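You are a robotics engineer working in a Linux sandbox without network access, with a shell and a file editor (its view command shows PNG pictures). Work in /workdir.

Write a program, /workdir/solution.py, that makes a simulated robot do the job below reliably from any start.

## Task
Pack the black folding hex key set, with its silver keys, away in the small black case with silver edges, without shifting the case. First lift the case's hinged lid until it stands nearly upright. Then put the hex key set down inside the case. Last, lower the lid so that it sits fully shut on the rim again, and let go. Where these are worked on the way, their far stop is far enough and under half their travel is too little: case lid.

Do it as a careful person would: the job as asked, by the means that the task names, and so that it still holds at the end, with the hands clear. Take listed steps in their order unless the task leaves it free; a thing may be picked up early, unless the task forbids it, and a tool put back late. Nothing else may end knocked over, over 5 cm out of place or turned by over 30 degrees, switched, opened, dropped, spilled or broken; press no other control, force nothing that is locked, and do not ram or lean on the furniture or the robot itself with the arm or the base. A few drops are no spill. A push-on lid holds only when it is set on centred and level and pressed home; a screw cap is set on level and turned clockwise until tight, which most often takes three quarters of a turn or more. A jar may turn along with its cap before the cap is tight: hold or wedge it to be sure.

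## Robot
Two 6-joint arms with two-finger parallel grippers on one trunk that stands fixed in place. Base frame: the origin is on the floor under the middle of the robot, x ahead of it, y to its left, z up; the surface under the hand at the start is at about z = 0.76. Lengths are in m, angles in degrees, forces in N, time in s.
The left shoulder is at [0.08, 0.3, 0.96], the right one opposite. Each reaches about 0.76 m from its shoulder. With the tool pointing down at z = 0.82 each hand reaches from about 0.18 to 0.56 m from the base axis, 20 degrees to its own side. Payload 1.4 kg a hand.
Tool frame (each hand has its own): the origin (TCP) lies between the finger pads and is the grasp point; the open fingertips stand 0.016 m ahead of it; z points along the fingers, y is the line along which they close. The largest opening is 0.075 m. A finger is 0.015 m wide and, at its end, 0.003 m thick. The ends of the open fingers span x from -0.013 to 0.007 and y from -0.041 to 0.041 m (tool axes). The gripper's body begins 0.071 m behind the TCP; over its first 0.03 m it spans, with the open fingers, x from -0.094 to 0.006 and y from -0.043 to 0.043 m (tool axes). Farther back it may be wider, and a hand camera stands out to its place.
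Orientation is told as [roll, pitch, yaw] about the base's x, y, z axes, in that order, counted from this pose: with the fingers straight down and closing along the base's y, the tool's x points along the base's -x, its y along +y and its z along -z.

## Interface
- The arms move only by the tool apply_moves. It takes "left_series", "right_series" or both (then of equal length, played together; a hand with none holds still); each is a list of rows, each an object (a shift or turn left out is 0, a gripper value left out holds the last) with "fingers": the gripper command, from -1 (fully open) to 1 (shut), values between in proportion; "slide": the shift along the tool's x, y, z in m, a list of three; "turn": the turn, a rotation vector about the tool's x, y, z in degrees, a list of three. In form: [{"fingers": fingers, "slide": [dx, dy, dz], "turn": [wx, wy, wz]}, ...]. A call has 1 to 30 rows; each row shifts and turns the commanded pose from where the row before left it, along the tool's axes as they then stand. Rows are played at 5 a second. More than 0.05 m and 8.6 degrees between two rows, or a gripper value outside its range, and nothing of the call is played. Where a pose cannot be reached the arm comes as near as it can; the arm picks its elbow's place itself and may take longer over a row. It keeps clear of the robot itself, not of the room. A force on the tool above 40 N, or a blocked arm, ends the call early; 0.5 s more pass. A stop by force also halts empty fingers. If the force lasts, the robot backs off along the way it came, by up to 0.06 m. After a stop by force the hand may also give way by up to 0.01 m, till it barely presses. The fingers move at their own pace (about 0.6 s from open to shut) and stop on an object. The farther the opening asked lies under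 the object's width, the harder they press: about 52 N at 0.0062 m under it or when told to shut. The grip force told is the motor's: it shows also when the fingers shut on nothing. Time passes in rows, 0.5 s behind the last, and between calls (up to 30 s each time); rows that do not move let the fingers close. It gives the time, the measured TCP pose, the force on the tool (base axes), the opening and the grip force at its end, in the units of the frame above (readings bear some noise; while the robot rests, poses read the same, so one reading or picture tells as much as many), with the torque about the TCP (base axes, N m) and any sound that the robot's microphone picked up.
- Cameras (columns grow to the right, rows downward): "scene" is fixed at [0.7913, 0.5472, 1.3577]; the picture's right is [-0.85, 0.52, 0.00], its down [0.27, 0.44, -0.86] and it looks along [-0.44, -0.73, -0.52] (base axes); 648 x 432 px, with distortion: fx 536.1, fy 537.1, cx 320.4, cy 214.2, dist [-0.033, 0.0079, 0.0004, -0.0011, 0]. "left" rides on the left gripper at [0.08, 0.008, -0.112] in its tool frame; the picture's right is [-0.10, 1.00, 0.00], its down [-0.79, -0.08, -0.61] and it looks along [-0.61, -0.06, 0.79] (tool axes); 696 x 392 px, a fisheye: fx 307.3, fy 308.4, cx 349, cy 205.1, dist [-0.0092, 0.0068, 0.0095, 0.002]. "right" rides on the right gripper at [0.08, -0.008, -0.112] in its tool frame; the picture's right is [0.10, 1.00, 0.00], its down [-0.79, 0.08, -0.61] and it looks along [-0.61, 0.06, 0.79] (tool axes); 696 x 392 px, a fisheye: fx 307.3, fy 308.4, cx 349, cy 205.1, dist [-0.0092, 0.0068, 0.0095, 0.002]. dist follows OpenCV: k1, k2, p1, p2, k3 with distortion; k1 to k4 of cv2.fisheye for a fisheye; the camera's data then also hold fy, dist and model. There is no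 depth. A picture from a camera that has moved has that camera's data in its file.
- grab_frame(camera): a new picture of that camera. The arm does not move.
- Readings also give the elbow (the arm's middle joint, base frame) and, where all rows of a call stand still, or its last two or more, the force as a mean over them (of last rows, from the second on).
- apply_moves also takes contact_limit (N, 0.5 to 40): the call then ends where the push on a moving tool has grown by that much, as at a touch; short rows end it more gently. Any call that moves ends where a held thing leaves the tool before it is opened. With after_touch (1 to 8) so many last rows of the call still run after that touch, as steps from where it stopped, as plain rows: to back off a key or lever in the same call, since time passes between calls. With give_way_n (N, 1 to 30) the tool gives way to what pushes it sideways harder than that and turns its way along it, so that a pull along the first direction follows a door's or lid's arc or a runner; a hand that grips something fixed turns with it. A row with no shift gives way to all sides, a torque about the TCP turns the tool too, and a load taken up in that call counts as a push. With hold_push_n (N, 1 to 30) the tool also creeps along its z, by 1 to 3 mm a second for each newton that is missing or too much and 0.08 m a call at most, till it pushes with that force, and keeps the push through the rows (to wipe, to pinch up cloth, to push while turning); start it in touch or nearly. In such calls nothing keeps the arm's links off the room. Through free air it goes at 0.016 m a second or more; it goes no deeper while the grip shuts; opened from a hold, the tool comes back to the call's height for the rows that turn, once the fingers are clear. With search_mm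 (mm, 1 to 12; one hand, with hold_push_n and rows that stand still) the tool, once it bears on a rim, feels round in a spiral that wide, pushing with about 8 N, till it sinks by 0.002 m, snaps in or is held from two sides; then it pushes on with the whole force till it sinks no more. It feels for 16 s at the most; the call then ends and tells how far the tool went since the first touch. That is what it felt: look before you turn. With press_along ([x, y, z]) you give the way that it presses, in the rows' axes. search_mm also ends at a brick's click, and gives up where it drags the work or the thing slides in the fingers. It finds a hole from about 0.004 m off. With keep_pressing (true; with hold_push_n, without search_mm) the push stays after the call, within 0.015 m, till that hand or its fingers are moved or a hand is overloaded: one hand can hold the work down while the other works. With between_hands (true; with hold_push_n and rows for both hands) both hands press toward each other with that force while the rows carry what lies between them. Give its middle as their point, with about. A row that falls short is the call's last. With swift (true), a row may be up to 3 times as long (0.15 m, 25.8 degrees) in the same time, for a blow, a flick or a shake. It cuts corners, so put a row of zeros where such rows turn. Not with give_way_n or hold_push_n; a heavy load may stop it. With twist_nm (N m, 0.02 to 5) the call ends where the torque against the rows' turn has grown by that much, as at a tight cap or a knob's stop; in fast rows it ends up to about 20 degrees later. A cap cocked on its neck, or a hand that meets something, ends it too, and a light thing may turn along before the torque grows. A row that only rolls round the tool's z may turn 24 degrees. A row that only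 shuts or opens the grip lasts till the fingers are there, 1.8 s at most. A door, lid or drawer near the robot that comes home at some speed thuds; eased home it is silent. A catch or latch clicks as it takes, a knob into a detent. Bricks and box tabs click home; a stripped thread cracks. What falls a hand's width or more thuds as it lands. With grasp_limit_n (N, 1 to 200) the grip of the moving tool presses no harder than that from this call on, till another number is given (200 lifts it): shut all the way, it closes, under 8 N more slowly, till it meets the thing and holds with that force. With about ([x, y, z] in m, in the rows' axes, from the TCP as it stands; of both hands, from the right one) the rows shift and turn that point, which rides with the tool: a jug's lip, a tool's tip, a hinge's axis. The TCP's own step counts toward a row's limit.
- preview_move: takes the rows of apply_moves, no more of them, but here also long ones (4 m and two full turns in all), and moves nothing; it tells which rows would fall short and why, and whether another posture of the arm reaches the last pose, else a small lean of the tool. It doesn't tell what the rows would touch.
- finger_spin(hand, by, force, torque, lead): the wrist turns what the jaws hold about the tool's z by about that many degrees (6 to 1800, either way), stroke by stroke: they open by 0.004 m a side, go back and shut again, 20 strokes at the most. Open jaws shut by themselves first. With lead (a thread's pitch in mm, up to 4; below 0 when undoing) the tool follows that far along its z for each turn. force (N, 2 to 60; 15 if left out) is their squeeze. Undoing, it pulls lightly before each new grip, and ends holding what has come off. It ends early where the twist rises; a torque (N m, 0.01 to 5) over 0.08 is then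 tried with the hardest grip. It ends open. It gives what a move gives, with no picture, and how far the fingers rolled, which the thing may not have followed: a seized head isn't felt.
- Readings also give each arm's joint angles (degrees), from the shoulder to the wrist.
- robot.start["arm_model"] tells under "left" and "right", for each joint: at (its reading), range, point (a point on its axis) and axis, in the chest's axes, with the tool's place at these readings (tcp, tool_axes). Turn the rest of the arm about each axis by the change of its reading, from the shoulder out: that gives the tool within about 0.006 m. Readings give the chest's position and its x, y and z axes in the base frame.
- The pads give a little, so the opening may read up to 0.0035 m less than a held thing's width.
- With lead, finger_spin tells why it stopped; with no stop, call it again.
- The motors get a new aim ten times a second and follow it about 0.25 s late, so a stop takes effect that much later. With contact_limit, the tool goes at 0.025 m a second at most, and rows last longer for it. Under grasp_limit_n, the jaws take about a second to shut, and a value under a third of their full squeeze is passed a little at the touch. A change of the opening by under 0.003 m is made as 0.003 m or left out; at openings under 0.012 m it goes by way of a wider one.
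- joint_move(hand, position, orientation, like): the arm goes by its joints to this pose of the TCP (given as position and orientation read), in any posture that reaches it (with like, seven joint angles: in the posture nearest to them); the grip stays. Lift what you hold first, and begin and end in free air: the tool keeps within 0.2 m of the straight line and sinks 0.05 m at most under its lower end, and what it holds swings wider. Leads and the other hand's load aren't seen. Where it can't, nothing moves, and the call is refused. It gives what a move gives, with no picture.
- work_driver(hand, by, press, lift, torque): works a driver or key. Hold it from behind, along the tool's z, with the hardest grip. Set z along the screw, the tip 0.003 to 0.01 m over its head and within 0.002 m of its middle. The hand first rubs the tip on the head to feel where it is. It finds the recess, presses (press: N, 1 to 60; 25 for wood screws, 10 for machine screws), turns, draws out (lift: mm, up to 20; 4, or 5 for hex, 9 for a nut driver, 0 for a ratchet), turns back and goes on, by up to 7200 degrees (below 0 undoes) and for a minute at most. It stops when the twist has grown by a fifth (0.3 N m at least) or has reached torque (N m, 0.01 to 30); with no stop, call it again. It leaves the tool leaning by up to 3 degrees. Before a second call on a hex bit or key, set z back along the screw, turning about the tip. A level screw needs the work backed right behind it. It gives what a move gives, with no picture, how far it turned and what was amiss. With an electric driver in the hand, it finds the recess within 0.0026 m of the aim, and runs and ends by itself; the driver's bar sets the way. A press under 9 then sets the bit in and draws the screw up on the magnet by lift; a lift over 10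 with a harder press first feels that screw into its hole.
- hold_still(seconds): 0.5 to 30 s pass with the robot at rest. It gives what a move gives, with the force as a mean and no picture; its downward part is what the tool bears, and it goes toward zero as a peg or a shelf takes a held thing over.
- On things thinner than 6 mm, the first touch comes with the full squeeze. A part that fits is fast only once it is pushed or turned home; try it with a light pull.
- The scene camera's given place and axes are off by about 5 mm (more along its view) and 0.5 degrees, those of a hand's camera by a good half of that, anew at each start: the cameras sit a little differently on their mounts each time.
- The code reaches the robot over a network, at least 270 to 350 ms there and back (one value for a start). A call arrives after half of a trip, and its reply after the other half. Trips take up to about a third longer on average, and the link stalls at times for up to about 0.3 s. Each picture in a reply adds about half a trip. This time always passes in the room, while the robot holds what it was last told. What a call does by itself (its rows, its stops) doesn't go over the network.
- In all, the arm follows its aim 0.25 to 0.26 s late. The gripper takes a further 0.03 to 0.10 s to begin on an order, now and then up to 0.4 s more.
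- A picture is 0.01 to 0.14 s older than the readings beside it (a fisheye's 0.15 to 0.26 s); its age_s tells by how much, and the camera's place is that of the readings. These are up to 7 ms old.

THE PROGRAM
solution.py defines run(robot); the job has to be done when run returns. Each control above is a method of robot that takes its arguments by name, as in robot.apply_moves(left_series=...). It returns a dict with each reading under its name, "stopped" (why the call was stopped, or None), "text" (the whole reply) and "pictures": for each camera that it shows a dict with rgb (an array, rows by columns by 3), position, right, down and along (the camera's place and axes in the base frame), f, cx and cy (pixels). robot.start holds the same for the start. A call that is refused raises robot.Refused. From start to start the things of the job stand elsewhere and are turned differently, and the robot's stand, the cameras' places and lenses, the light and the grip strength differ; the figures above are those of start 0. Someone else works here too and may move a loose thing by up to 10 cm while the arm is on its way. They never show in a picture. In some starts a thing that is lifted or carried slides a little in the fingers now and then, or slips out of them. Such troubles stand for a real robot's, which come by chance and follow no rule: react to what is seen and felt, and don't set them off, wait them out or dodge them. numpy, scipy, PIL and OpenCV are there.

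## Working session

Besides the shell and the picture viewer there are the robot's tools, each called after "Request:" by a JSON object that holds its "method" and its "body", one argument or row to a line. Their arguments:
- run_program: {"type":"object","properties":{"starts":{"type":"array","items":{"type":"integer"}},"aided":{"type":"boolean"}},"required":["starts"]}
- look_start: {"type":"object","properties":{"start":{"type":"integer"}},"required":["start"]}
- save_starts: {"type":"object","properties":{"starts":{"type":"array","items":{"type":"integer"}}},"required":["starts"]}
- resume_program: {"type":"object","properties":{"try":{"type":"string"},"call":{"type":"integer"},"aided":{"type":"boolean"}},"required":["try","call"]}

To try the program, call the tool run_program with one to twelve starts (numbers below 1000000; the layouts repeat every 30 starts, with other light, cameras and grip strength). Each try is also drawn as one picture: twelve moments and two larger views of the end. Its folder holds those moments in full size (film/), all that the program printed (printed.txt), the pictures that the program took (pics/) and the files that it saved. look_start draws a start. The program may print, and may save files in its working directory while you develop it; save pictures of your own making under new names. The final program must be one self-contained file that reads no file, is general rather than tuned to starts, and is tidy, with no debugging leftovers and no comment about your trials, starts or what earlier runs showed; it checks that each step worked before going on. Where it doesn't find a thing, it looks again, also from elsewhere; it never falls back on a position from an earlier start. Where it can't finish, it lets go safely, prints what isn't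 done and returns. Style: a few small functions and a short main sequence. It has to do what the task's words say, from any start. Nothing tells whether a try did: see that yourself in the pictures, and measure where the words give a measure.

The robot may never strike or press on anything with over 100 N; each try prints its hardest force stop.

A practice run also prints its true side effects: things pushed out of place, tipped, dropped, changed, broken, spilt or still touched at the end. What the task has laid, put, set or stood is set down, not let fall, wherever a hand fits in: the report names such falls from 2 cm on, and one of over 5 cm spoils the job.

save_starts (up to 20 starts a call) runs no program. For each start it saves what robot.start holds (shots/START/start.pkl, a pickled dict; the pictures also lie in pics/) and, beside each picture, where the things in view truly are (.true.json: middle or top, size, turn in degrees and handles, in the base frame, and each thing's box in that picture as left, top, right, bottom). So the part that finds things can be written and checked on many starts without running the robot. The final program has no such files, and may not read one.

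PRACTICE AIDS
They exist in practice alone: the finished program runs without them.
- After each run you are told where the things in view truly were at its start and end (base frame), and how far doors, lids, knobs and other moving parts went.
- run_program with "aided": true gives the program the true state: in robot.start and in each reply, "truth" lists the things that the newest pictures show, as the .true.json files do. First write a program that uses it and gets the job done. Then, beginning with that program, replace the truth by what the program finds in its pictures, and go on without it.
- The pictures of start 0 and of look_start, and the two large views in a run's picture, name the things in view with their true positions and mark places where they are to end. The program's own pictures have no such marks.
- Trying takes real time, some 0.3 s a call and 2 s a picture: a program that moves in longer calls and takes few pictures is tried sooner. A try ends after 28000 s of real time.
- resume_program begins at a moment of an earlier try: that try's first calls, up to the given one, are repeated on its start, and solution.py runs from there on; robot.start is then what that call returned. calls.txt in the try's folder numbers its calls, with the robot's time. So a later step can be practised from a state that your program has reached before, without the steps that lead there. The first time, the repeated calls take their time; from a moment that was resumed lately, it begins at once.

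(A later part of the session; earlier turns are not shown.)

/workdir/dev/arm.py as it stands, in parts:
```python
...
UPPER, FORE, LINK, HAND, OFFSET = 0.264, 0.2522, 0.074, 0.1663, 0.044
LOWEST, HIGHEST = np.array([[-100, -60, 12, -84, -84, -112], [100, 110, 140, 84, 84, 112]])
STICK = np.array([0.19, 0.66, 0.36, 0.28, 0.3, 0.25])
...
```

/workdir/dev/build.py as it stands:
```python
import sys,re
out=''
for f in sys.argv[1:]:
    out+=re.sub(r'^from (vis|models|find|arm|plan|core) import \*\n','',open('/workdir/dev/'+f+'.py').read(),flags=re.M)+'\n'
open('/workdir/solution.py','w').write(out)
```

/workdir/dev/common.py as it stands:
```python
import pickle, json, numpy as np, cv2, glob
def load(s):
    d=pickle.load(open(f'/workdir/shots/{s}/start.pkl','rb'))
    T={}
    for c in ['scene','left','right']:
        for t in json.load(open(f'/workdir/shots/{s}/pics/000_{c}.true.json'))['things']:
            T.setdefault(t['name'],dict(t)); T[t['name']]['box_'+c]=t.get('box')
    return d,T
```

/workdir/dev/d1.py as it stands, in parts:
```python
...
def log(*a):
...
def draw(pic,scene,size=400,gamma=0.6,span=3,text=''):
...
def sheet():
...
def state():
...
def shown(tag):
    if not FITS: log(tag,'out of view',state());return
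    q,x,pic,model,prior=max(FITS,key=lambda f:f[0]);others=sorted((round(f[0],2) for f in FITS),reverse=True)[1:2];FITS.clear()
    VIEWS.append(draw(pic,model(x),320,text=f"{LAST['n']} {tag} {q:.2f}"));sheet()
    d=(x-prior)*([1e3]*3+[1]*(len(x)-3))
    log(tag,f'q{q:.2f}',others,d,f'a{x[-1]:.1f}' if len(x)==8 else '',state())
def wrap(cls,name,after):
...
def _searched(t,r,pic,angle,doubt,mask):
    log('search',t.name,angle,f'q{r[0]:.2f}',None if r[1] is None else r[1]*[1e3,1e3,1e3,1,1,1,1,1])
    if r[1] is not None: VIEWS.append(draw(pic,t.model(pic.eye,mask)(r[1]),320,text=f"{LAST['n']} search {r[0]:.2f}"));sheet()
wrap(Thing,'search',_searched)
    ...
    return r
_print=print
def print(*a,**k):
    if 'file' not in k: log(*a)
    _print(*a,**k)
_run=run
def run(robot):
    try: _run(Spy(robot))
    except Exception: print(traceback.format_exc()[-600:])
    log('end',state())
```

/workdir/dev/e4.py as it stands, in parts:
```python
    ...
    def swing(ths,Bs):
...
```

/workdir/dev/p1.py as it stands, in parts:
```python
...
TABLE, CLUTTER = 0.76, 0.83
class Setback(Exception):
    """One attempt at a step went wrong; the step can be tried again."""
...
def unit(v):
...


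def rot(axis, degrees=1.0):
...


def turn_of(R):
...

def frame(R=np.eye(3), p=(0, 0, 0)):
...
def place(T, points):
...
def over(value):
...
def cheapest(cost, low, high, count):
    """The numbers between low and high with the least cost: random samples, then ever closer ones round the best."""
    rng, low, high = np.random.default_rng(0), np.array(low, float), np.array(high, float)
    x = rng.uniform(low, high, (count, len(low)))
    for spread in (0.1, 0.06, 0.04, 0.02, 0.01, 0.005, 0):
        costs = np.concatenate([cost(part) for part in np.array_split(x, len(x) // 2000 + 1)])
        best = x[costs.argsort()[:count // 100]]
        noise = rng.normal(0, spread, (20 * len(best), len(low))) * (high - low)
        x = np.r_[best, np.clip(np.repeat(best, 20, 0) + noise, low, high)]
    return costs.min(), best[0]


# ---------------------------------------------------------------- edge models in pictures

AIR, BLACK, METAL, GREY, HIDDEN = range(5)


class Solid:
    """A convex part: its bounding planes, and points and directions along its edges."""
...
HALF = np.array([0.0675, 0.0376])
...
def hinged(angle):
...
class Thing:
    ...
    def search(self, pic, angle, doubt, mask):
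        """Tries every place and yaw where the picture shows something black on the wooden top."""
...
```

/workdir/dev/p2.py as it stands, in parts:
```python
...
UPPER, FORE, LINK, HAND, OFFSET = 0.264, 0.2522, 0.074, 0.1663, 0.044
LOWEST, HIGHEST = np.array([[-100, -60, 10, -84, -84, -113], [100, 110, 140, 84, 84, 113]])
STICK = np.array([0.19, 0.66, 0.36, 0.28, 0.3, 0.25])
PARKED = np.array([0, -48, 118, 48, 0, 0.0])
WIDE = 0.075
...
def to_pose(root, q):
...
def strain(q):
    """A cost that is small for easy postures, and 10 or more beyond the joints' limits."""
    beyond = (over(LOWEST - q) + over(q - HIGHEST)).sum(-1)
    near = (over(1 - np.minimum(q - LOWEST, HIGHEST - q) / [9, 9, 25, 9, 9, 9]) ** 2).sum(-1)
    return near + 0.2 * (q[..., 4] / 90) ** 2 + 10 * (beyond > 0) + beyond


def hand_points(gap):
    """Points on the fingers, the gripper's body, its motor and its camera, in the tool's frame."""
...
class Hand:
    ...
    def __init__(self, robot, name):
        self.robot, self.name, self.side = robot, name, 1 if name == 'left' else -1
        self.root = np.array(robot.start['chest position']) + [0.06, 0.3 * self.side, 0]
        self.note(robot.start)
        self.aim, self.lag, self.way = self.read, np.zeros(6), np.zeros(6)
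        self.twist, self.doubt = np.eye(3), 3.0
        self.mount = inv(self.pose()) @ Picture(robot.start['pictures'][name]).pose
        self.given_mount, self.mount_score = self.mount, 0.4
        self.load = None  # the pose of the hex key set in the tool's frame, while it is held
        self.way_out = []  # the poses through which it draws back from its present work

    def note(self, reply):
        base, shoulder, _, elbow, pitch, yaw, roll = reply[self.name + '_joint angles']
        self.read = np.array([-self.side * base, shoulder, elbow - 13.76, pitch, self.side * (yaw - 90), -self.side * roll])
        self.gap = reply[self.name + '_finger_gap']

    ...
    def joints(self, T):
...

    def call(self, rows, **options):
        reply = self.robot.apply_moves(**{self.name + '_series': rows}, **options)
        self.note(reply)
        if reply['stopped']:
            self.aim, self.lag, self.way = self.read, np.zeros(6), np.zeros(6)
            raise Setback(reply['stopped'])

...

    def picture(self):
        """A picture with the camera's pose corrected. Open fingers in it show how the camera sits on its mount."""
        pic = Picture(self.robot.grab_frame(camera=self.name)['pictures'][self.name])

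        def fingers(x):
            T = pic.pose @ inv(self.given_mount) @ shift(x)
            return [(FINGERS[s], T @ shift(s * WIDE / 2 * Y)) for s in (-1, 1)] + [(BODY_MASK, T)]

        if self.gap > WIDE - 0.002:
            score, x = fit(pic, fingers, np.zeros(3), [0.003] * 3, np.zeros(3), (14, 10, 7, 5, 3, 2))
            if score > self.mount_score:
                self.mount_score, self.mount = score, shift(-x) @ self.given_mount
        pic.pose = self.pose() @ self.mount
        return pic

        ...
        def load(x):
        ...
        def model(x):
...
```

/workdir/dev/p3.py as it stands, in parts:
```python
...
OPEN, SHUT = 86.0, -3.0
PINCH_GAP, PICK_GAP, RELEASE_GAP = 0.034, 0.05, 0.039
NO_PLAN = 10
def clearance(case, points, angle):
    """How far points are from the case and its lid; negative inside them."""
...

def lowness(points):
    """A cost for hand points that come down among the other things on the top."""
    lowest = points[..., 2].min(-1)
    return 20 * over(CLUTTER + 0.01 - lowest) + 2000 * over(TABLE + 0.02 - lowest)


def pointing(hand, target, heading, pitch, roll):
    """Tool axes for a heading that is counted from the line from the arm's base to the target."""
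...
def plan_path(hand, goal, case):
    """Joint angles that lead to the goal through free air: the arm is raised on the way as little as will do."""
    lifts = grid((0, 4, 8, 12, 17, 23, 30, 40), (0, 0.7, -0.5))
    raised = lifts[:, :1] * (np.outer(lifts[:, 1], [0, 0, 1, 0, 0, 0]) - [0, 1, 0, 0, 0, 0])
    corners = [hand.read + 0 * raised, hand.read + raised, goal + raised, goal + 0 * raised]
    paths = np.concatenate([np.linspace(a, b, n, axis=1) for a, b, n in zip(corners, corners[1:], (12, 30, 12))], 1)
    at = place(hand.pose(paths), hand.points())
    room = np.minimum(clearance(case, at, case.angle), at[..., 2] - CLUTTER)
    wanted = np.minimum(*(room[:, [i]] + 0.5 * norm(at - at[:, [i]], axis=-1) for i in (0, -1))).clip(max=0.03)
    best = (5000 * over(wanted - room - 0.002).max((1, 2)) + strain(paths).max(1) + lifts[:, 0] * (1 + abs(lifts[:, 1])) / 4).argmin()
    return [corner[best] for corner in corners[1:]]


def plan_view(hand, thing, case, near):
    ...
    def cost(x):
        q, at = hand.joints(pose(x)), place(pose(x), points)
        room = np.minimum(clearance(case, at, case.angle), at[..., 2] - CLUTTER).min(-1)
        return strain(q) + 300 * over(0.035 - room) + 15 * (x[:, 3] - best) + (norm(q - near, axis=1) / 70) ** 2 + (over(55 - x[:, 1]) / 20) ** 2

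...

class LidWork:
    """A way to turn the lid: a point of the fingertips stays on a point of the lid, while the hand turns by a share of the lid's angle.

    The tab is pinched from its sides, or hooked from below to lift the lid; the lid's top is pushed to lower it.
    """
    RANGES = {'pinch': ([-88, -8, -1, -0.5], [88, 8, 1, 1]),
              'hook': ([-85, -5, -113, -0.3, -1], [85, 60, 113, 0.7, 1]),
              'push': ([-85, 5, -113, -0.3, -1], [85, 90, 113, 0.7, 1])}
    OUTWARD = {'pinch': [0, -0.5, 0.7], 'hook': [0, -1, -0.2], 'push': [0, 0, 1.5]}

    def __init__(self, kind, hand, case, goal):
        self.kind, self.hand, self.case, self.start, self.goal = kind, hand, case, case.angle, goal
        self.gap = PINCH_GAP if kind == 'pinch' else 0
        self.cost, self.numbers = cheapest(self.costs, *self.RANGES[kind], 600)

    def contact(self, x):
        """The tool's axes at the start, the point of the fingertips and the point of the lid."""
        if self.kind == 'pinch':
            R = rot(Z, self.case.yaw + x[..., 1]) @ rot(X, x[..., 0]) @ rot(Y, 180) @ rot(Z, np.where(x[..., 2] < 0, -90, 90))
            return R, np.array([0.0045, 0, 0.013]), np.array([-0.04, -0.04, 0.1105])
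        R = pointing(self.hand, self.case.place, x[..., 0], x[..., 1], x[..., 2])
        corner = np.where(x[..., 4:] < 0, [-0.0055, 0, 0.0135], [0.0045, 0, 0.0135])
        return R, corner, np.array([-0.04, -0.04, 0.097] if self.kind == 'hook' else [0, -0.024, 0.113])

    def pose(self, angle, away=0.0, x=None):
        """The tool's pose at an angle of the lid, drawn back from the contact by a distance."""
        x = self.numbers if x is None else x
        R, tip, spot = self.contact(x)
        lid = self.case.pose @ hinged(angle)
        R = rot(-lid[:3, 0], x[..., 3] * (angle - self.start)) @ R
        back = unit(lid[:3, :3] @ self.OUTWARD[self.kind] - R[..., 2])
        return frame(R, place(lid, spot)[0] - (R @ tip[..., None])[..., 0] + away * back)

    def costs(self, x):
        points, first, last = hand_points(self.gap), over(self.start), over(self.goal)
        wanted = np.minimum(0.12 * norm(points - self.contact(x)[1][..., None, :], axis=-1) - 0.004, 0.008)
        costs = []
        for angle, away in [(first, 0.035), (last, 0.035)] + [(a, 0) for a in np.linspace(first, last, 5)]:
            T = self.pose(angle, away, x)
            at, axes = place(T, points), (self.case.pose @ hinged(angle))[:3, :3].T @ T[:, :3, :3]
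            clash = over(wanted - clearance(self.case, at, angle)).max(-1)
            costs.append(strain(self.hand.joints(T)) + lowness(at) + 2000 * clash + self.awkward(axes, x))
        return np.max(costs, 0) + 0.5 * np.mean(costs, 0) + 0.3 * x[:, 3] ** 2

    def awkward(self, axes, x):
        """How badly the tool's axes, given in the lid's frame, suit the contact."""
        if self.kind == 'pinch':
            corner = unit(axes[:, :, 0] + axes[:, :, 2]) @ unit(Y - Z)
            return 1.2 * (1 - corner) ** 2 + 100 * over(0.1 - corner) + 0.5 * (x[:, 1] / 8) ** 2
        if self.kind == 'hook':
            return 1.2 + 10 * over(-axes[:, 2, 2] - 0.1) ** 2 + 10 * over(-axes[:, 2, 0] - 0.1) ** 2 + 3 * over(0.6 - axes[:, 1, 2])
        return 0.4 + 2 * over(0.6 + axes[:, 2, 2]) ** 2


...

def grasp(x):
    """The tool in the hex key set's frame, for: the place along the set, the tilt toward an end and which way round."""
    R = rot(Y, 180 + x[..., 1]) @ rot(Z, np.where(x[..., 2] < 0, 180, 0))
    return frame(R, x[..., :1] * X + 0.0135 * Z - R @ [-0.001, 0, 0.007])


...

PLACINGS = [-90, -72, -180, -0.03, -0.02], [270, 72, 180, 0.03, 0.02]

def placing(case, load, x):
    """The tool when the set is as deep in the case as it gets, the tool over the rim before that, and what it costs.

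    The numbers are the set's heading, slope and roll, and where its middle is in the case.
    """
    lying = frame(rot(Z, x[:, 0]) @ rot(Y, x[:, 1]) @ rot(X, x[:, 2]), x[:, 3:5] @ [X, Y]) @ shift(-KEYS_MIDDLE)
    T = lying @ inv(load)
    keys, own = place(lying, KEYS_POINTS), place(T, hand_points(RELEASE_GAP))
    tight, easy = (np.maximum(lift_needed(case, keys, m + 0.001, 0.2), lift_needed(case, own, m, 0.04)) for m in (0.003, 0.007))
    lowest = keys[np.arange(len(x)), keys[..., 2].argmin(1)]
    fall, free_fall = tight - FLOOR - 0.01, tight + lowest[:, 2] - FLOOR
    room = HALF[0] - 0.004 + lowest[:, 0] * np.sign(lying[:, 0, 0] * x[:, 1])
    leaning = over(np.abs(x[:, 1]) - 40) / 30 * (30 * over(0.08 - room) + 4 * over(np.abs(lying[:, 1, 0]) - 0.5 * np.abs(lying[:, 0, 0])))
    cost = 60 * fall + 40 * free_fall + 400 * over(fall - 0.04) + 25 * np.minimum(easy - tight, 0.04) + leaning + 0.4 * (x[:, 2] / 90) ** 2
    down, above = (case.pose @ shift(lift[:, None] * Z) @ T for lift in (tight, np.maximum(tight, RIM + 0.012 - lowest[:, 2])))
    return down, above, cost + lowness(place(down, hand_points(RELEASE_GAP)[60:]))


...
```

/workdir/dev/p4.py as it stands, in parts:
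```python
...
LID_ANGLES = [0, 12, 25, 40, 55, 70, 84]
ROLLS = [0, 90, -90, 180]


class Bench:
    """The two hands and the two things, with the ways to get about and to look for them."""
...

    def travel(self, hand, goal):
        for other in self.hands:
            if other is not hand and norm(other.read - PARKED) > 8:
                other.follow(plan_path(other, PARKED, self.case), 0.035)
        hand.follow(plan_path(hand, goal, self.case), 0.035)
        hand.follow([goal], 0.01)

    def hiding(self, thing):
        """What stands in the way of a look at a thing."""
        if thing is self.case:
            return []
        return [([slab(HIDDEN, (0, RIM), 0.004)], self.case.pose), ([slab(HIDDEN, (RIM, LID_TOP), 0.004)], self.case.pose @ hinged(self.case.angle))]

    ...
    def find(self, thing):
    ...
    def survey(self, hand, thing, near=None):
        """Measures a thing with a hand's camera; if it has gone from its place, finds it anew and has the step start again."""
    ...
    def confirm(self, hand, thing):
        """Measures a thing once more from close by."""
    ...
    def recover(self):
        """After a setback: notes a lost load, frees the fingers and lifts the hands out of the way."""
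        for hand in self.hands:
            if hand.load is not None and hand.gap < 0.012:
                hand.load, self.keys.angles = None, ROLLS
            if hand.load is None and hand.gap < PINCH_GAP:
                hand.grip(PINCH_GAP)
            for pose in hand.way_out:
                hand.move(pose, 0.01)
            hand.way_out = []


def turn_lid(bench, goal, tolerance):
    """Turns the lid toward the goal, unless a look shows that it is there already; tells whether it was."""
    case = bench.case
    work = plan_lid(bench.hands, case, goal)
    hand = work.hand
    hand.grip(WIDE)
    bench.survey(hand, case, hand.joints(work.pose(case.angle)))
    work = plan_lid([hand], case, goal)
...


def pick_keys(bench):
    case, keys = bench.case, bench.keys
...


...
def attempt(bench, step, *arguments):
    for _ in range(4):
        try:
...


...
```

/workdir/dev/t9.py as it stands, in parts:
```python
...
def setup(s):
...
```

View /workdir/viz/a.png

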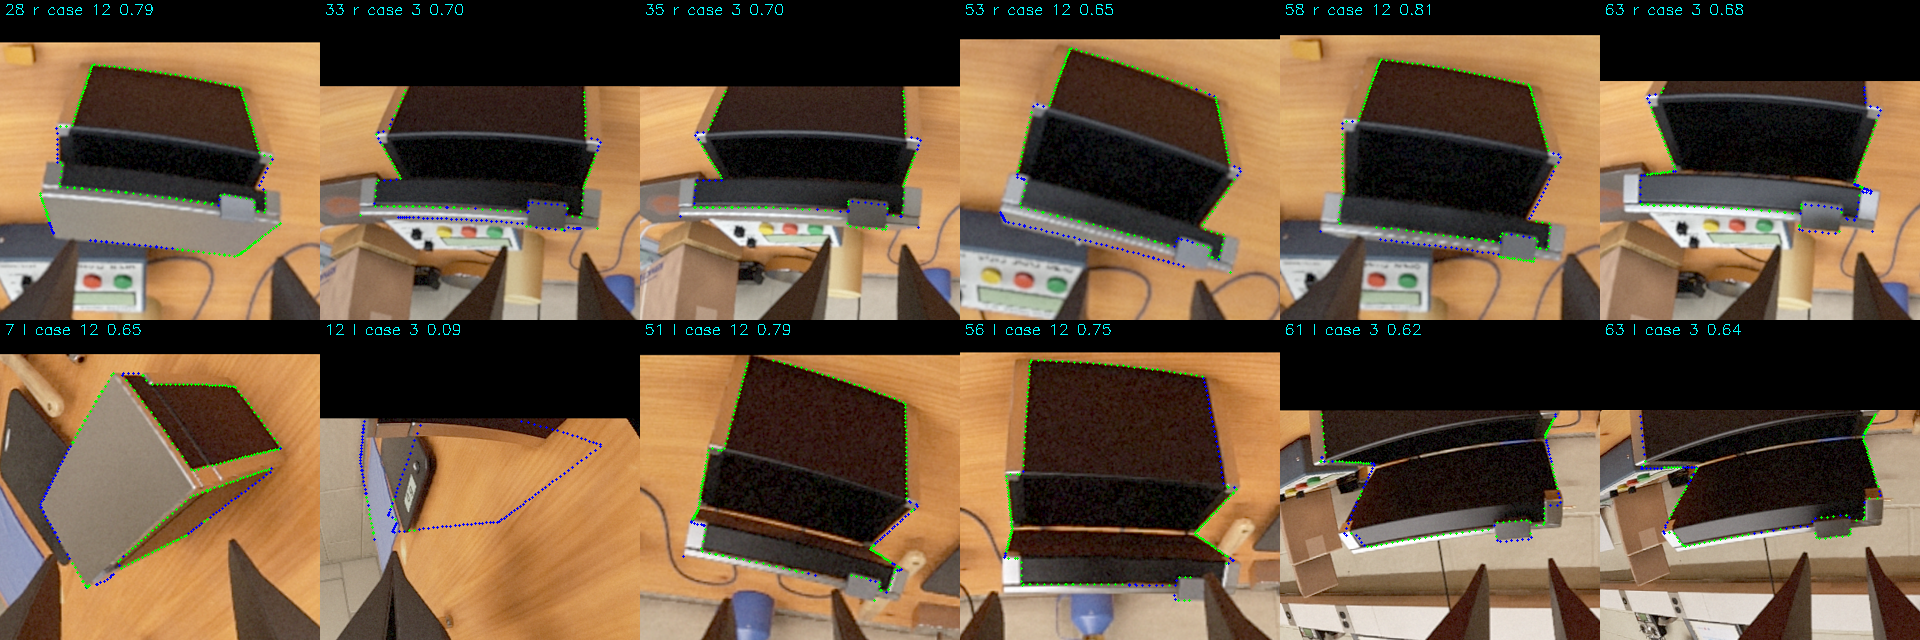

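```bash
cd /workdir; python3 - <<'EOF'
p='dev/p2.py';s=open(p).read()
a=s.index("    def call(self, rows");b=s.index("    def picture(self)")
s=s[:a]+'''    def check(self, reply):
        self.note(reply)
        if reply['stopped'] or 'short by' in reply['text']:
            self.aim, self.lag, self.way = self.read, np.zeros(6), np.zeros(6)
            raise Setback(reply['stopped'] or 'the arm fell short')

    def play(self, rows, **options):
        for i in range(0, len(rows), 30):
            self.check(self.robot.apply_moves(**{self.name + '_series': rows[i:i + 30]}, **options))

    def grip(self, gap, force=200):
        if abs(gap - self.gap) > 0.002:
            self.play([{'fingers': 1 - 2 * gap / WIDE}], grasp_limit_n=force)

    def jump(self, q):
        """Goes by the robot's own joint move, which also makes the commanded pose known exactly."""
        T, way = to_pose(self.root, q), np.clip(q - self.aim, -1, 1)
        angles = Rotation.from_matrix(T[:3, :3] @ rot(Y, 180)).as_euler('xyz', degrees=True)
        like = np.insert(q * self.signs + self.zeros, 2, 0)
        try:
            self.check(self.robot.joint_move(hand=self.name, position=T[:3, 3].tolist(), orientation=angles.tolist(), like=like.tolist()))
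        except self.robot.Refused as refusal:
            raise Setback(str(refusal))
        self.aim, self.lag, self.way = q, q - self.read, 0.4 * way

    def follow(self, path, pace):
        """Moves through these joint angles, commanding each joint ahead by what its friction holds it back."""
        aims, last, rows = [self.aim], self.read, []
        for q in path:
            way = np.where(np.abs(q - last) > 0.25 * STICK, np.sign(q - last), self.way)
            self.lag = self.lag + (way - self.way) * STICK
            count = int(max(norm((self.pose(q) - self.pose(last))[:3, 3]) / pace, norm(q - last) / (200 * pace))) + 1
            aims += list(np.linspace(last, q, count + 1)[1:] + self.lag)
            self.way, last = way, q
        poses = to_pose(self.root, np.array(aims))
        for step in inv(poses[:-1]) @ poses[1:]:
            turn = turn_of(step[:3, :3])
            count = int(max(norm(step[:3, 3]) / 0.049, norm(turn) / 8.5)) + 1
            rows += [{'slide': (step[:3, 3] @ rot(turn, k / count) / count).tolist(), 'turn': (turn / count).tolist()} for k in range(count)]
        self.play(rows)
        self.aim, self.lag = aims[-1], np.clip(aims[-1] - self.read, -1.5 - 3 * STICK, 1.5 + 3 * STICK)

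    def move(self, T, pace=0.006, tries=1):
        """Moves straight to a pose; with more tries, corrects what is left."""
        for _ in range(tries):
            now = self.pose()
            share = np.linspace(0, 1, int(norm((T - now)[:3, 3]) / 0.02) + 2)[1:]
            poses = frame(rot(turn_of(T[:3, :3] @ now[:3, :3].T), share) @ now[:3, :3], now[:3, 3] + np.outer(share, (T - now)[:3, 3]))
            self.follow(np.clip(self.joints(poses), LOWEST - 2, HIGHEST + 2), pace)
            if norm((T - self.pose())[:3, 3]) < 0.0017:
                return

'''+s[b:]
s=s.replace('''        base, shoulder, _, elbow, pitch, yaw, roll = reply[self.name + '_joint angles']
        self.read = np.array([-self.side * base, shoulder, elbow - 13.76, pitch, self.side * (yaw - 90), -self.side * roll])
''','''        self.read = (np.delete(reply[self.name + '_joint angles'], 2) - self.zeros) * self.signs
''')
s=s.replace('''        self.note(robot.start)
''','''        self.signs, self.zeros = np.array([-self.side, 1, 1, 1, self.side, -self.side]), np.array([0, 0, 13.76, 0, 90, 0])
        self.note(robot.start)
''')
s=s.replace("[-100, -60, 10, -84","[-100, -60, 12, -84")
open(p,'w').write(s)

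p='dev/p3.py';s=open(p).read()
a=s.index("class LidWork:");b=s.index("def grasp(x)")
s=s[:a]+'''class LidWork:
    """A way to turn the lid: a point of the fingertips stays on a point of the lid, while the hand turns by a share of the lid's angle.

    The fingers pinch the tab from its sides; or, shut, they hook the tab from below, lift the lid's underside or push its top.
    The numbers are the hand's heading, pitch and roll, that share, which corner of the fingertips touches and where.
    """
    RANGES = {'pinch': ([-8, -88, -1, -0.5, 0, 0], [8, 88, 1, 1, 0, 0]),
              'hook': ([-85, -5, -113, -0.3, -1, 0], [85, 60, 113, 0.7, 1, 0]),
              'lift': ([-85, -15, -113, -0.3, -1, -0.05], [85, 85, 113, 0.7, 1, 0.05]),
              'push': ([-85, 5, -113, -0.3, -1, -0.04], [85, 90, 113, 0.7, 1, 0.04])}
    SPOTS = {'pinch': [-0.04, -0.04, 0.1105], 'hook': [-0.04, -0.04, 0.097], 'lift': [0, -0.025, 0.088], 'push': [0, -0.024, 0.113]}
    OUTWARD = {'pinch': [0, -0.5, 0.7], 'hook': [0, -1, -0.2], 'lift': [0, -1, -0.3], 'push': [0, 0, 1.5]}
    SLACK = 0.003

    def __init__(self, kind, hand, case, goal):
        self.kind, self.hand, self.case, self.start, self.goal = kind, hand, case, case.angle, goal
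        self.gap = PINCH_GAP if kind == 'pinch' else 0
        self.cost, self.numbers = cheapest(self.costs, *self.RANGES[kind], 1000)

    def adjust(self):
        self.cost, self.numbers = cheapest(self.costs, *around(self.numbers, *self.RANGES[self.kind]), 300)

    def contact(self, x):
        """The tool's axes at the start and the point of the fingertips."""
        if self.kind == 'pinch':
            R = rot(Z, self.case.yaw + x[..., 0]) @ rot(X, x[..., 1]) @ rot(Y, 180) @ rot(Z, np.where(x[..., 2] < 0, -90, 90))
            return R, np.array([0.0045, 0, 0.013])
        return pointing(self.hand, self.case.place, *x[..., :3].T), np.where(x[..., 4:5] < 0, [-0.0055, 0, 0.0135], [0.0045, 0, 0.0135])

    def pose(self, angle, away=0.0, x=None):
        """The tool's pose at an angle of the lid, drawn back from the contact by a distance."""
        x = self.numbers if x is None else x
        (R, tip), lid = self.contact(x), self.case.pose @ hinged(angle)
        R = rot(-lid[:3, 0], x[..., 3] * (angle - self.start)) @ R
        slack = self.SLACK * np.clip((angle - self.start) / 30, 0, 1) * (self.kind == 'pinch')
        spot = place(lid, self.SPOTS[self.kind] + x[..., 5:] * X - slack * Y).reshape(x.shape[:-1] + (3,))
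        back = unit(lid[:3, :3] @ self.OUTWARD[self.kind] - R[..., 2])
        return frame(R, spot - (R @ tip[..., None])[..., 0] + away * back)

    def progress(self):
        """The lid's angle that goes with where the hand is."""
        angles = np.arange(-6, 95.0)
        return angles[np.argmin([norm((self.pose(a) - self.hand.pose())[:3, 3]) for a in angles])]

    def costs(self, x):
        points, first, last = hand_points(self.gap), over(self.start), over(self.goal)
        wanted = np.minimum(0.12 * norm(points - self.contact(x)[1][..., None, :], axis=-1) - 0.004, 0.008)
        costs = []
        for angle, away in [(first, 0.04), (first, 0.02), (last, 0.035)] + [(a, 0) for a in np.linspace(first, last, 5)]:
            T = self.pose(angle, away, x)
            at, axes = place(T, points), (self.case.pose @ hinged(angle))[:3, :3].T @ T[:, :3, :3]
            clash = over(wanted - clearance(self.case, at, angle)).max(-1)
            costs.append(strain(self.hand.joints(T)) + lowness(at) + 2000 * clash + self.awkward(axes, x))
        return np.max(costs, 0) + 0.5 * np.mean(costs, 0) + 0.3 * x[:, 3] ** 2 + 0.3 * (x[:, 5] / 0.05) ** 2

    def awkward(self, axes, x):
        """How badly the tool's axes, given in the lid's frame, suit the contact."""
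        if self.kind == 'pinch':
            corner = unit(axes[:, :, 0] + axes[:, :, 2]) @ unit(Y - Z)
            return 1 + 1.2 * (1 - corner) ** 2 + 100 * over(0.1 - corner) + 0.5 * (x[:, 0] / 8) ** 2
        if self.kind == 'hook':
            return 2 + 10 * over(-axes[:, 2, 2] - 0.1) ** 2 + 10 * over(-axes[:, 2, 0] - 0.1) ** 2 + 3 * over(0.6 - axes[:, 1, 2])
        return 2 * over(0.6 - axes[:, 2, 2] * (1 if self.kind == 'lift' else -1)) ** 2


def plan_lid(hands, case, goal):
    """The easiest way to turn the lid toward the goal. While the tab is needed, it is turned half way at first."""
    half = (goal + case.angle) / 2 + 5 if abs(goal - case.angle) > 60 else goal
    ways = [('pinch', half), ('push', goal), ('push', half)] if goal < case.angle else [('pinch', half), ('hook', half), ('lift', goal), ('lift', half)]
    works = [LidWork(kind, hand, case, end) for kind, end in dict.fromkeys(ways) for hand in hands if kind != 'lift' or case.angle > 15]
    best = min(works, key=lambda work: work.cost + 0.5 * (work.goal != goal))
    if best.cost > NO_PLAN:
        raise Setback('the lid is out of reach')
    return best


'''+s[b:]
s=s.replace("PLACINGS = [-90, -72, -180, -0.03, -0.02], [270, 72, 180, 0.03, 0.02]","PLACINGS = [-90, -52, -180, -0.03, -0.02], [270, 52, 180, 0.03, 0.02]")
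open(p,'w').write(s)

p='dev/p1.py';s=open(p).read()
s=s.replace('''    return costs.min(), best[0]

''','''    return costs.min(), best[0]


def around(x, low, high):
    """Narrow bounds round the numbers x, within the wide ones."""
    reach = 0.04 * np.subtract(high, low)
    return np.maximum(x - reach * (np.abs(x) > reach), low), np.minimum(x + reach * (np.abs(x) > reach), high)

''')
open(p,'w').write(s)
EOF
cat > dev/t13.py <<'EOF'
from t9 import *
for s in range(int(sys.argv[1]),int(sys.argv[2])):
    hands,case,keys=setup(s);out=f'{s:2d}';t=time.time()
    for a,g in((0,OPEN),(22,OPEN),(46,OPEN),(84,SHUT)):
        case.angle=a
        try: w=plan_lid(hands,case,g);out+=f' |{w.kind} {w.hand.name[0]} {w.cost:.1f} {w.goal:.0f} p{w.numbers[1]:.0f} s{w.numbers[3]:.1f}'
        except Setback: out+=' |NONE'
    print(out,f'{time.time()-t:.0f}s')
EOF
export OMP_NUM_THREADS=1 OPENBLAS_NUM_THREADS=1;cd dev; (python3 t13.py 0 15 > /tmp/a.txt 2>&1 & python3 t13.py 15 30 > /tmp/b.txt 2>&1; wait); cat /tmp/a.txt /tmp/b.txt
```

```text
 0 |pinch l 1.5 48 p60 s-0.0 |lift l 0.3 86 p7 s-0.0 |lift l 0.0 86 p2 s-0.0 |push r 0.2 -3 p26 s0.1 10s
 1 |pinch r 1.5 48 p-23 s0.0 |lift l 0.5 86 p6 s0.0 |lift l 0.1 86 p-3 s0.0 |push r 0.0 -3 p62 s0.1 10s
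 2 |pinch r 2.3 48 p-61 s0.1 |lift r 1.1 86 p0 s0.1 |lift r 0.4 86 p-5 s-0.1 |push l 0.0 -3 p28 s0.1 10s
 3 |pinch r 1.6 48 p60 s0.0 |lift l 0.4 86 p7 s-0.1 |lift l 0.0 86 p-2 s-0.0 |pinch r 1.6 46 p48 s-0.0 10s
 4 |pinch l 1.5 48 p60 s0.0 |lift l 0.3 86 p7 s-0.1 |lift l 0.0 86 p8 s0.0 |push r 0.4 -3 p13 s0.6 9s
 5 |pinch r 1.5 48 p-21 s0.0 |lift r 0.9 86 p13 s0.1 |lift r 0.3 86 p15 s0.0 |push l 0.0 -3 p58 s0.0 10s
 6 |pinch l 1.5 48 p60 s-0.0 |lift l 0.3 86 p7 s-0.0 |lift l 0.0 86 p9 s0.0 |push r 0.1 -3 p37 s-0.0 9s
 7 |pinch r 1.5 48 p60 s-0.1 |lift r 0.3 86 p7 s0.0 |lift r 0.0 86 p0 s-0.0 |push l 1.0 -3 p21 s-0.0 9s
 8 |pinch l 5.0 48 p-84 s-0.1 |pinch l 2.8 59 p-81 s-0.1 |pinch l 1.6 86 p-80 s0.0 |push l 0.0 -3 p29 s0.0 9s
 9 |pinch r 1.6 48 p-38 s0.0 |pinch r 1.5 59 p-38 s0.0 |pinch l 1.6 86 p-78 s0.0 |push r 0.0 -3 p40 s-0.0 9s
10 |pinch r 1.6 48 p-39 s-0.0 |pinch r 1.5 59 p-39 s0.0 |pinch l 1.5 86 p-69 s0.0 |push r 0.0 -3 p40 s-0.0 9s
11 |pinch l 2.2 48 p67 s-0.3 |lift l 0.4 86 p7 s0.1 |lift l 0.0 86 p2 s-0.0 |push r 0.4 -3 p13 s0.5 9s
12 |pinch l 1.5 48 p60 s0.1 |lift l 0.3 86 p7 s-0.1 |lift l 0.0 86 p5 s-0.0 |push r 0.1 -3 p47 s0.1 10s
13 |pinch r 1.6 48 p60 s0.0 |lift r 0.4 86 p7 s-0.1 |lift r 0.0 86 p3 s-0.0 |push l 0.1 -3 p33 s0.1 10s
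14 |pinch r 1.5 48 p60 s-0.2 |lift r 0.3 86 p7 s-0.1 |lift r 0.0 86 p6 s0.0 |pinch l 1.8 46 p60 s0.0 10s
15 |hook l 3.4 48 p13 s0.0 |lift l 0.6 86 p6 s-0.0 |lift l 0.1 86 p-6 s0.0 |push l 0.1 -3 p27 s0.2 9s
16 |pinch r 1.6 48 p54 s0.0 |lift l 0.5 86 p7 s0.2 |lift l 0.1 86 p3 s-0.0 |push l 0.2 -3 p31 s0.1 9s
17 |pinch l 1.5 48 p60 s-0.0 |lift l 0.3 86 p7 s-0.1 |lift l 0.0 86 p5 s-0.0 |pinch l 2.2 46 p76 s-0.1 9s
18 |pinch l 1.6 48 p-39 s-0.0 |lift r 1.5 86 p-3 s0.1 |lift r 0.8 86 p4 s0.0 |push l 0.0 -3 p56 s0.0 9s
19 |pinch l 1.8 48 p-57 s-0.0 |lift r 0.7 86 p5 s0.2 |lift r 0.2 86 p-5 s0.1 |push l 0.0 -3 p33 s0.1 9s
20 |pinch l 1.8 48 p-55 s-0.0 |pinch l 1.5 59 p-54 s0.0 |pinch l 1.5 86 p-66 s0.0 |push l 0.0 -3 p35 s0.0 9s
21 |pinch l 1.5 48 p60 s0.0 |lift l 0.3 86 p8 s-0.0 |lift l 0.0 86 p6 s0.0 |push r 0.1 -3 p47 s0.1 9s
22 |pinch l 1.5 48 p60 s0.0 |lift l 0.3 86 p7 s-0.1 |lift l 0.0 86 p10 s0.0 |push r 0.1 -3 p54 s0.1 9s
23 |pinch l 2.8 48 p-69 s0.0 |pinch l 1.7 59 p-70 s-0.0 |pinch l 1.5 86 p-66 s0.0 |push l 0.0 -3 p18 s0.2 9s
24 |hook l 3.4 48 p12 s0.1 |lift l 0.5 86 p6 s-0.0 |lift l 0.1 86 p-5 s-0.0 |push r 0.0 -3 p32 s0.0 9s
25 |pinch r 2.0 48 p-60 s0.0 |pinch r 1.6 59 p-61 s-0.0 |pinch r 1.5 86 p-63 s0.0 |push l 0.0 -3 p39 s-0.0 9s
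26 |pinch r 1.6 48 p-37 s-0.0 |lift l 0.5 86 p7 s-0.1 |lift l 0.1 86 p-3 s-0.1 |push r 0.0 -3 p38 s0.0 9s
27 |pinch r 1.7 48 p-50 s-0.0 |lift l 0.8 86 p4 s-0.1 |lift l 0.2 86 p-5 s0.1 |push r 0.0 -3 p40 s0.0 10s
28 |pinch l 2.0 48 p-60 s0.0 |lift r 1.0 86 p0 s0.2 |lift r 0.3 86 p-5 s-0.1 |push l 0.0 -3 p35 s0.0 9s
29 |pinch r 1.5 48 p-22 s0.0 |lift r 1.9 86 p17 s0.4 |lift r 0.6 86 p16 s-0.0 |push l 0.0 -3 p55 s-0.0 9s
```

```bash
cd /workdir; python3 -c "
import cv2
im=cv2.imread('runs/015_start8/pics/003_scene.png');cv2.imwrite('viz/a.png',cv2.resize(im,None,fx=2,fy=2,interpolation=cv2.INTER_CUBIC))"; cat runs/015_start8/pics/003_scene.json | head -c 600; python3 - <<'EOF'
import pickle
d=pickle.load(open('/workdir/shots/0/start.pkl','rb'))
print([(j['range']) for j in d['arm_model']['left']['joints']] if 'joints' in d['arm_model']['left'] else d['arm_model']['left'])
EOF
```

```text
{"position": [0.7998, 0.5448, 1.4769], "right": [-0.8907, 0.4545, 0.0], "down": [0.3146, 0.6166, -0.7217], "along": [-0.328, -0.6428, -0.6922], "f": 567.4, "cx": 320.4, "cy": 214.2, "fy": 568.4, "dist": [-0.033, 0.0079, 0.0004, -0.0011, 0], "model": "radial", "age_s": 0.1}{'at': [0.28, 26.59, 0.0, 93.01, 60.11, 89.69, -0.24], 'range': [[-148.0, 173.0], [-88.0, 118.0], [0.0, 0.0], [2.0, 175.0], [-88.0, 88.0], [2.0, 178.0], [-118.0, 118.0]], 'point': [[0.06, 0.3, -0.0409], [0.08, 0.2999, 0.0], [0.08, 0.2999, 0.0], [0.1982, 0.2993, 0.2361], [0.4408, 0.2981, 0.1673], [0.4807, 0.2979, 0.0935], [0.4414, 0.2979, 0.058]], 'axis': [[0.0, 0.0, -1.0], [0.0049, 1.0, 0.0], [0.0, 0.0, 0.0], [0.0049, 1.0, 0.0], [0.0049, 1.0, 0.0], [1.0, -0.0049, 0.0051], [-0.0051, 0.0054, 1.0]], 'slides': [False, False, False, False, False, False, False], 'tcp': [0.3981, 0.2976, -0.0733], 'tool_axes': [[-0.9999, 0.0091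, -0.0051], [0.0092, 0.9999, -0.0054], [0.0051, -0.0054, -1.0]]}
```

View /workdir/viz/a.png

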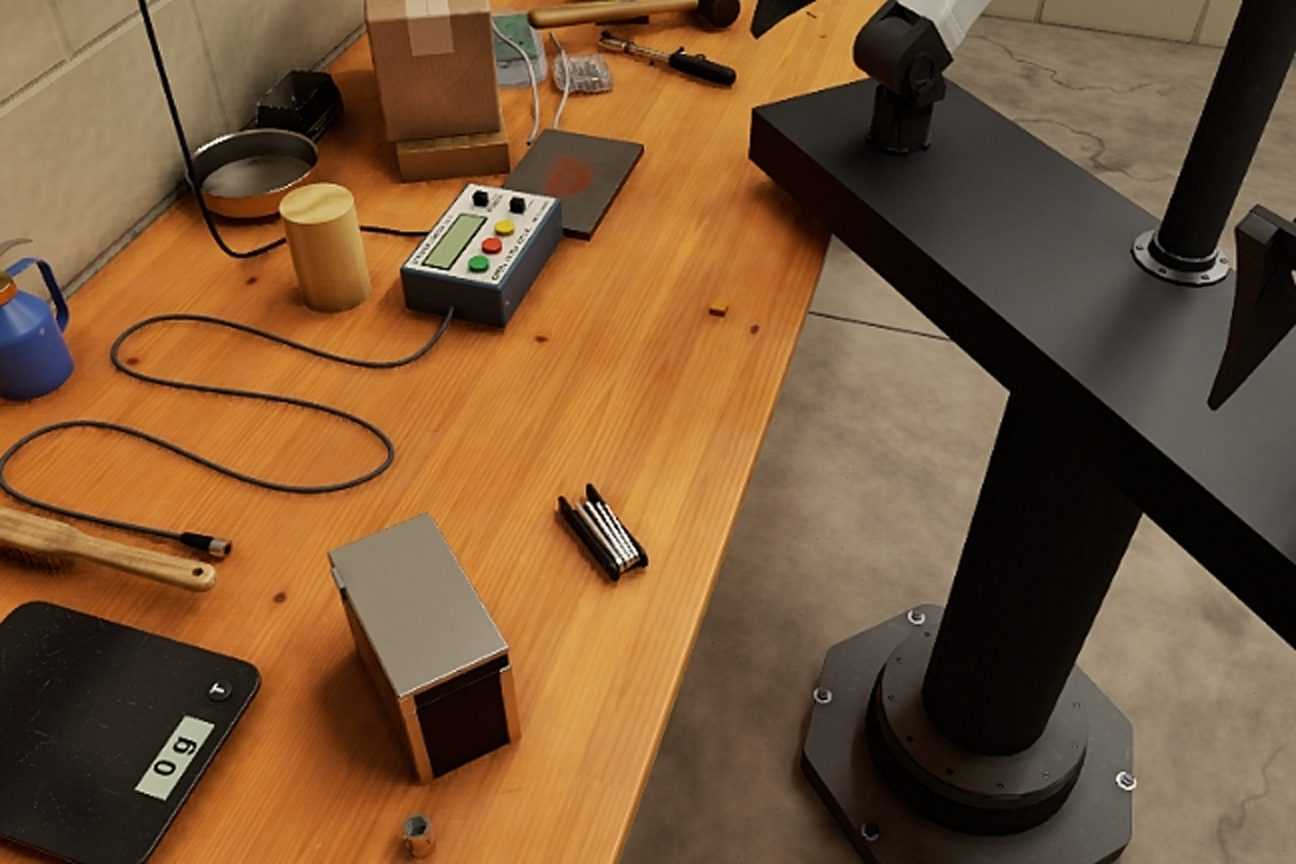

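```bash
cd /workdir; python3 - <<'EOF'
import json,numpy as np
c=json.load(open('runs/015_start8/pics/003_scene.json'))
R=np.array([c['right'],c['down'],c['along']]).T;p=np.array(c['position'])
for z in (0.885,0.895):
  for uv in [(752,110),(1296,565),(1020,335),(898,140),(1181,256),(965,88)]:
    d=R@[(uv[0]/2-c['cx'])/c['f'],(uv[1]/2-c['cy'])/c['fy'],1];print(z,uv,(p+d*(z-p[2])/d[2]).round(3))
EOF
```

```text
0.885 (752, 110) [ 0.192 -0.386  0.885]
0.885 (1296, 565) [0.188 0.312 0.885]
0.885 (1020, 335) [0.191 0.038 0.885]
0.885 (898, 140) [ 0.091 -0.265  0.885]
0.885 (1181, 256) [-0.012  0.017  0.885]
0.885 (965, 88) [-0.041 -0.322  0.885]
0.895 (752, 110) [ 0.202 -0.371  0.895]
0.895 (1296, 565) [0.199 0.316 0.895]
0.895 (1020, 335) [0.201 0.047 0.895]
0.895 (898, 140) [ 0.103 -0.251  0.895]
0.895 (1181, 256) [0.001 0.026 0.895]
0.895 (965, 88) [-0.027 -0.308  0.895]
```

```bash
cd /workdir; python3 - <<'EOF'
p='dev/p2.py';s=open(p).read()
s=s.replace('''    """A cost that is small for easy postures, and 10 or more beyond the joints' limits."""
    beyond = (over(LOWEST - q) + over(q - HIGHEST)).sum(-1)
''','''    """A cost that is small for easy postures, and 10 or more beyond the joints' limits or with the wrist at the stand."""
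    wrist = UPPER * np.exp(1j * np.radians(q[..., 1])) + FORE * np.exp(1j * np.radians(q[..., 1] + q[..., 2]))
    at_stand = 100 * over(np.minimum(0.18 - wrist.imag * np.cos(np.radians(q[..., 0])), -wrist.real))
    beyond = (over(LOWEST - q) + over(q - HIGHEST)).sum(-1) + at_stand
''')
open(p,'w').write(s)
p='dev/p3.py';s=open(p).read()
s=s.replace('''    """A cost for hand points that come down among the other things on the top."""
    lowest = points[..., 2].min(-1)
    return 20 * over(CLUTTER + 0.01 - lowest) + 2000 * over(TABLE + 0.02 - lowest)
''','''    """A cost for hand points that come down among the other things on the top, or near the robot's stand."""
    lowest = points[..., 2].min(-1)
    return 20 * over(CLUTTER + 0.01 - lowest) + 2000 * over(TABLE + 0.02 - lowest) + 2000 * over(-stand_gap(points).min(-1))
''')
s=s.replace('''def lowness(''','''def stand_gap(points):
    return np.maximum(points[..., 0] - 0.215, points[..., 2] - 0.905)


def room(case, points):
    """How far points are from all that a travelling hand must keep clear of."""
    return np.minimum.reduce([clearance(case, points, case.angle), points[..., 2] - CLUTTER, stand_gap(points)])


def lowness(''')
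s=s.replace('''    room = np.minimum(clearance(case, at, case.angle), at[..., 2] - CLUTTER)
    wanted = np.minimum(*(room[:, [i]] + 0.5 * norm(at - at[:, [i]], axis=-1) for i in (0, -1))).clip(max=0.03)
    best = (5000 * over(wanted - room - 0.002).max((1, 2)) + strain(paths).max(1) + lifts[:, 0] * (1 + abs(lifts[:, 1])) / 4).argmin()
    return [corner[best] for corner in corners[1:]]
''','''    free = room(case, at)
    wanted = np.minimum(*(free[:, [i]] + 0.5 * norm(at - at[:, [i]], axis=-1) for i in (0, -1))).clip(max=0.035)
    best = (1000 * over(wanted - free - 0.002).max((1, 2)) + 5 * strain(paths[:, 11:-11]).max(1) + lifts[:, 0] / 4).argmin()
    return [corner[best] for corner in corners[1:]] if best else [goal]
''')
s=s.replace('''        room = np.minimum(clearance(case, at, case.angle), at[..., 2] - CLUTTER).min(-1)
        return strain(q) + 300 * over(0.035 - room) +''','''        return strain(q) + 300 * over(0.04 - room(case, at).min(-1)) +''')
s=s.replace("    room = HALF[0] - 0.004 + lowest","    space = HALF[0] - 0.004 + lowest").replace("over(0.08 - room)","over(0.08 - space)")
s=s.replace("(0, 4, 8, 12, 17, 23, 30, 40), (0, 0.7, -0.5)","(0, 4, 8, 12, 17, 23, 30, 40), (0, 0.7, 1.2, -0.5)")
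open(p,'w').write(s)

p='dev/p4.py';s=open(p).read()
a=s.index("    def travel(");b=s.index("    def hiding")
s=s[:a]+'''    def travel(self, hand, goal):
        """Takes a hand to joint angles, once the other one is out of the way."""
        for mover, q in [(other, PARKED) for other in self.hands if other is not hand] + [(hand, goal)]:
            if norm(mover.aim - q) > 0.1:
                for corner in plan_path(mover, q, self.case):
                    mover.jump(corner)

'''+s[b:]
s=s.replace('''            if hand.load is None and hand.gap < PINCH_GAP:
''','''            if hand.load is None and 0.012 < hand.gap < PINCH_GAP:
''')
a=s.index("def turn_lid(");b=s.index("def pick_keys")
s=s[:a]+'''def swing(work):
    """Carries the lid along its arc in steps, each one aimed a little beyond where the hand has got to."""
    case, hand = work.case, work.hand
    for _ in range(int(abs(work.goal - case.angle) / 6) + 5):
        angle = case.angle + np.clip(work.goal - case.angle, -6, 6)
        hand.way_out = [work.pose(angle, 0.035)]
        hand.move(work.pose(angle), 0.003)
        case.angle = over(work.progress())
        if abs(work.goal - case.angle) < 1.5:
            return


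def turn_lid(bench, goal, tolerance):
    """Turns the lid toward the goal in one stroke; tells whether it is then seen to be there."""
    case = bench.case
    work = plan_lid(bench.hands, case, goal)
    hand = work.hand
    hand.grip(WIDE)
    bench.survey(hand, case, hand.joints(work.pose(case.angle)))
    work = plan_lid([hand], case, goal)
    hand.grip(work.gap)
    bench.travel(hand, hand.joints(work.pose(case.angle, 0.04)))
    hand.way_out = [hand.pose()]
    for away in (0.025, 0.013):
        hand.move(work.pose(case.angle, away))
        bench.confirm(hand, case)
        work.adjust()
    hand.move(work.pose(case.angle, 0.007), 0.004, tries=2)
    hand.move(work.pose(case.angle, -0.001), 0.003)
    case.angles = LID_ANGLES
    if work.kind == 'pinch':
        hand.grip(0, force=PINCH_FORCE)
        if not 0.016 < hand.gap < 0.024:
            raise Setback('the fingers missed the tab')
    swing(work)
    bench.recover()
    bench.survey(hand, case)
    return abs(case.angle - over(goal)) < tolerance


'''+s[b:]
s=s.replace("ROLLS = [0, 90, -90, 180]","ROLLS = [0, 90, -90, 180]\nPINCH_FORCE = 6")
open(p,'w').write(s)

p='dev/d1.py';s=open(p).read()
s=s.replace("_print=print\n","""JL=[]
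def _jl(kind):
    def f(h,r,*a,**k): JL.append((h.name,kind,h.aim.copy(),h.read.copy(),np.array(a[0][-1] if kind=='f' else a[0]),np.r_[LAST['reply'][h.name+'_force'],LAST['reply'][h.name+'_wrist_torque']],h.gap,h.load is not None))
    return f
wrap(Hand,'follow',_jl('f'));wrap(Hand,'jump',_jl('j'))
_print=print
""").replace("    log('end',state())","    log('end',state());pickle.dump(JL,open('joints.pkl','wb'))")
s=s.replace("    _print(*a,**k)\n","    if 'file' in k or not str(a[0]).startswith('trying'): _print(*a,**k)\n")
s=s.replace("VIEWS.append(draw(pic,model(x),320,text=f\"{LAST['n']} {tag} {q:.2f}\"));sheet()","VIEWS.append(draw(pic,model(x),320,text=f\"{LAST['n']} {tag} {q:.2f}\"))").replace("text=f\"{LAST['n']} search {r[0]:.2f}\"));sheet()","text=f\"{LAST['n']} search {r[0]:.2f}\"))").replace("    log('end',state());","    log('end',state());sheet();")
open(p,'w').write(s)
EOF
cat > dev/x2.py <<'EOF'
CYCLES=4
def run(robot):
    global PINCH_FORCE
    bench = Bench(robot)
    for hand in bench.hands:
        hand.jump(PARKED)
    bench.find(bench.case)
    for n in range(CYCLES):
        PINCH_FORCE=[6,12][n%2];LidWork.SLACK=[0.003,0.003,0.001,0.001][n%4]
        log('CYCLE',n,PINCH_FORCE,LidWork.SLACK,state())
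        attempt(bench, turn_lid, OPEN, 7);log('OPENED',state())
        attempt(bench, turn_lid, SHUT, 1.5);log('SHUT',state())
EOF
sed -i 's/for _ in range(4):/for _ in range(7):/' dev/p4.py
python3 dev/build.py p1 p2 p3 p4 x2 d1; cat > dev/sl.py <<'EOF'
# stroke summary of a log
import sys,re,numpy as np
for f in sys.argv[1:]:
    print('==',f);L=open(f+'/log.txt').read().split('\n');cur=None;rows=[]
    def st(l):
        m=re.search(r'lid (\S+) case \[(.*?)\] y(\S+)',l)
        return m and (float(m[1]),np.array(m[2].split(),float),float(m[3]))
    def flush():
        global cur
        if cur and cur['s']:
            s=cur['s'];a,b=s[0],s[-1]
            print(f" {cur['n']} {cur['p']} {a[0]:.0f}->{b[0]:.0f} d{(b[1]-a[1])[:2].round()} y{b[2]-a[2]:.0f} z{max(x[1][2] for x in s):.0f}",' '.join(cur['e']))
        cur=None
    for l in L:
        m=re.match(r'\[(\d+)\] plan (\w+) (\w)\w+ (\S+) (\S+) \[(.*)\]',l)
        if m:
            if cur and len(cur['s'])>2: flush()
            v=m[6].split();cur=dict(n=m[1],p=f"{m[2]} {m[3]} p{float(v[1]):.0f} g{float(m[5]):.0f}",s=[],e=[])
        elif re.match(r'\[\d+\] (CYCLE|end|Trace|search hex|pickplan)',l):
            flush()
            if 'CYCLE' in l: print(l[:24])
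            elif 'end' in l or 'Trace' in l: print(l[:200])
        elif cur:
            s=st(l)
            if s: cur['s'].append(s)
            if 'trying' in l: cur['e'].append('['+re.sub(r'stopped in row \d+ \(\w+ hand\): |; the comm.*','',l.split('again: ')[1])[:40]+']')
    flush()
EOF
```

```text
(no output)
```

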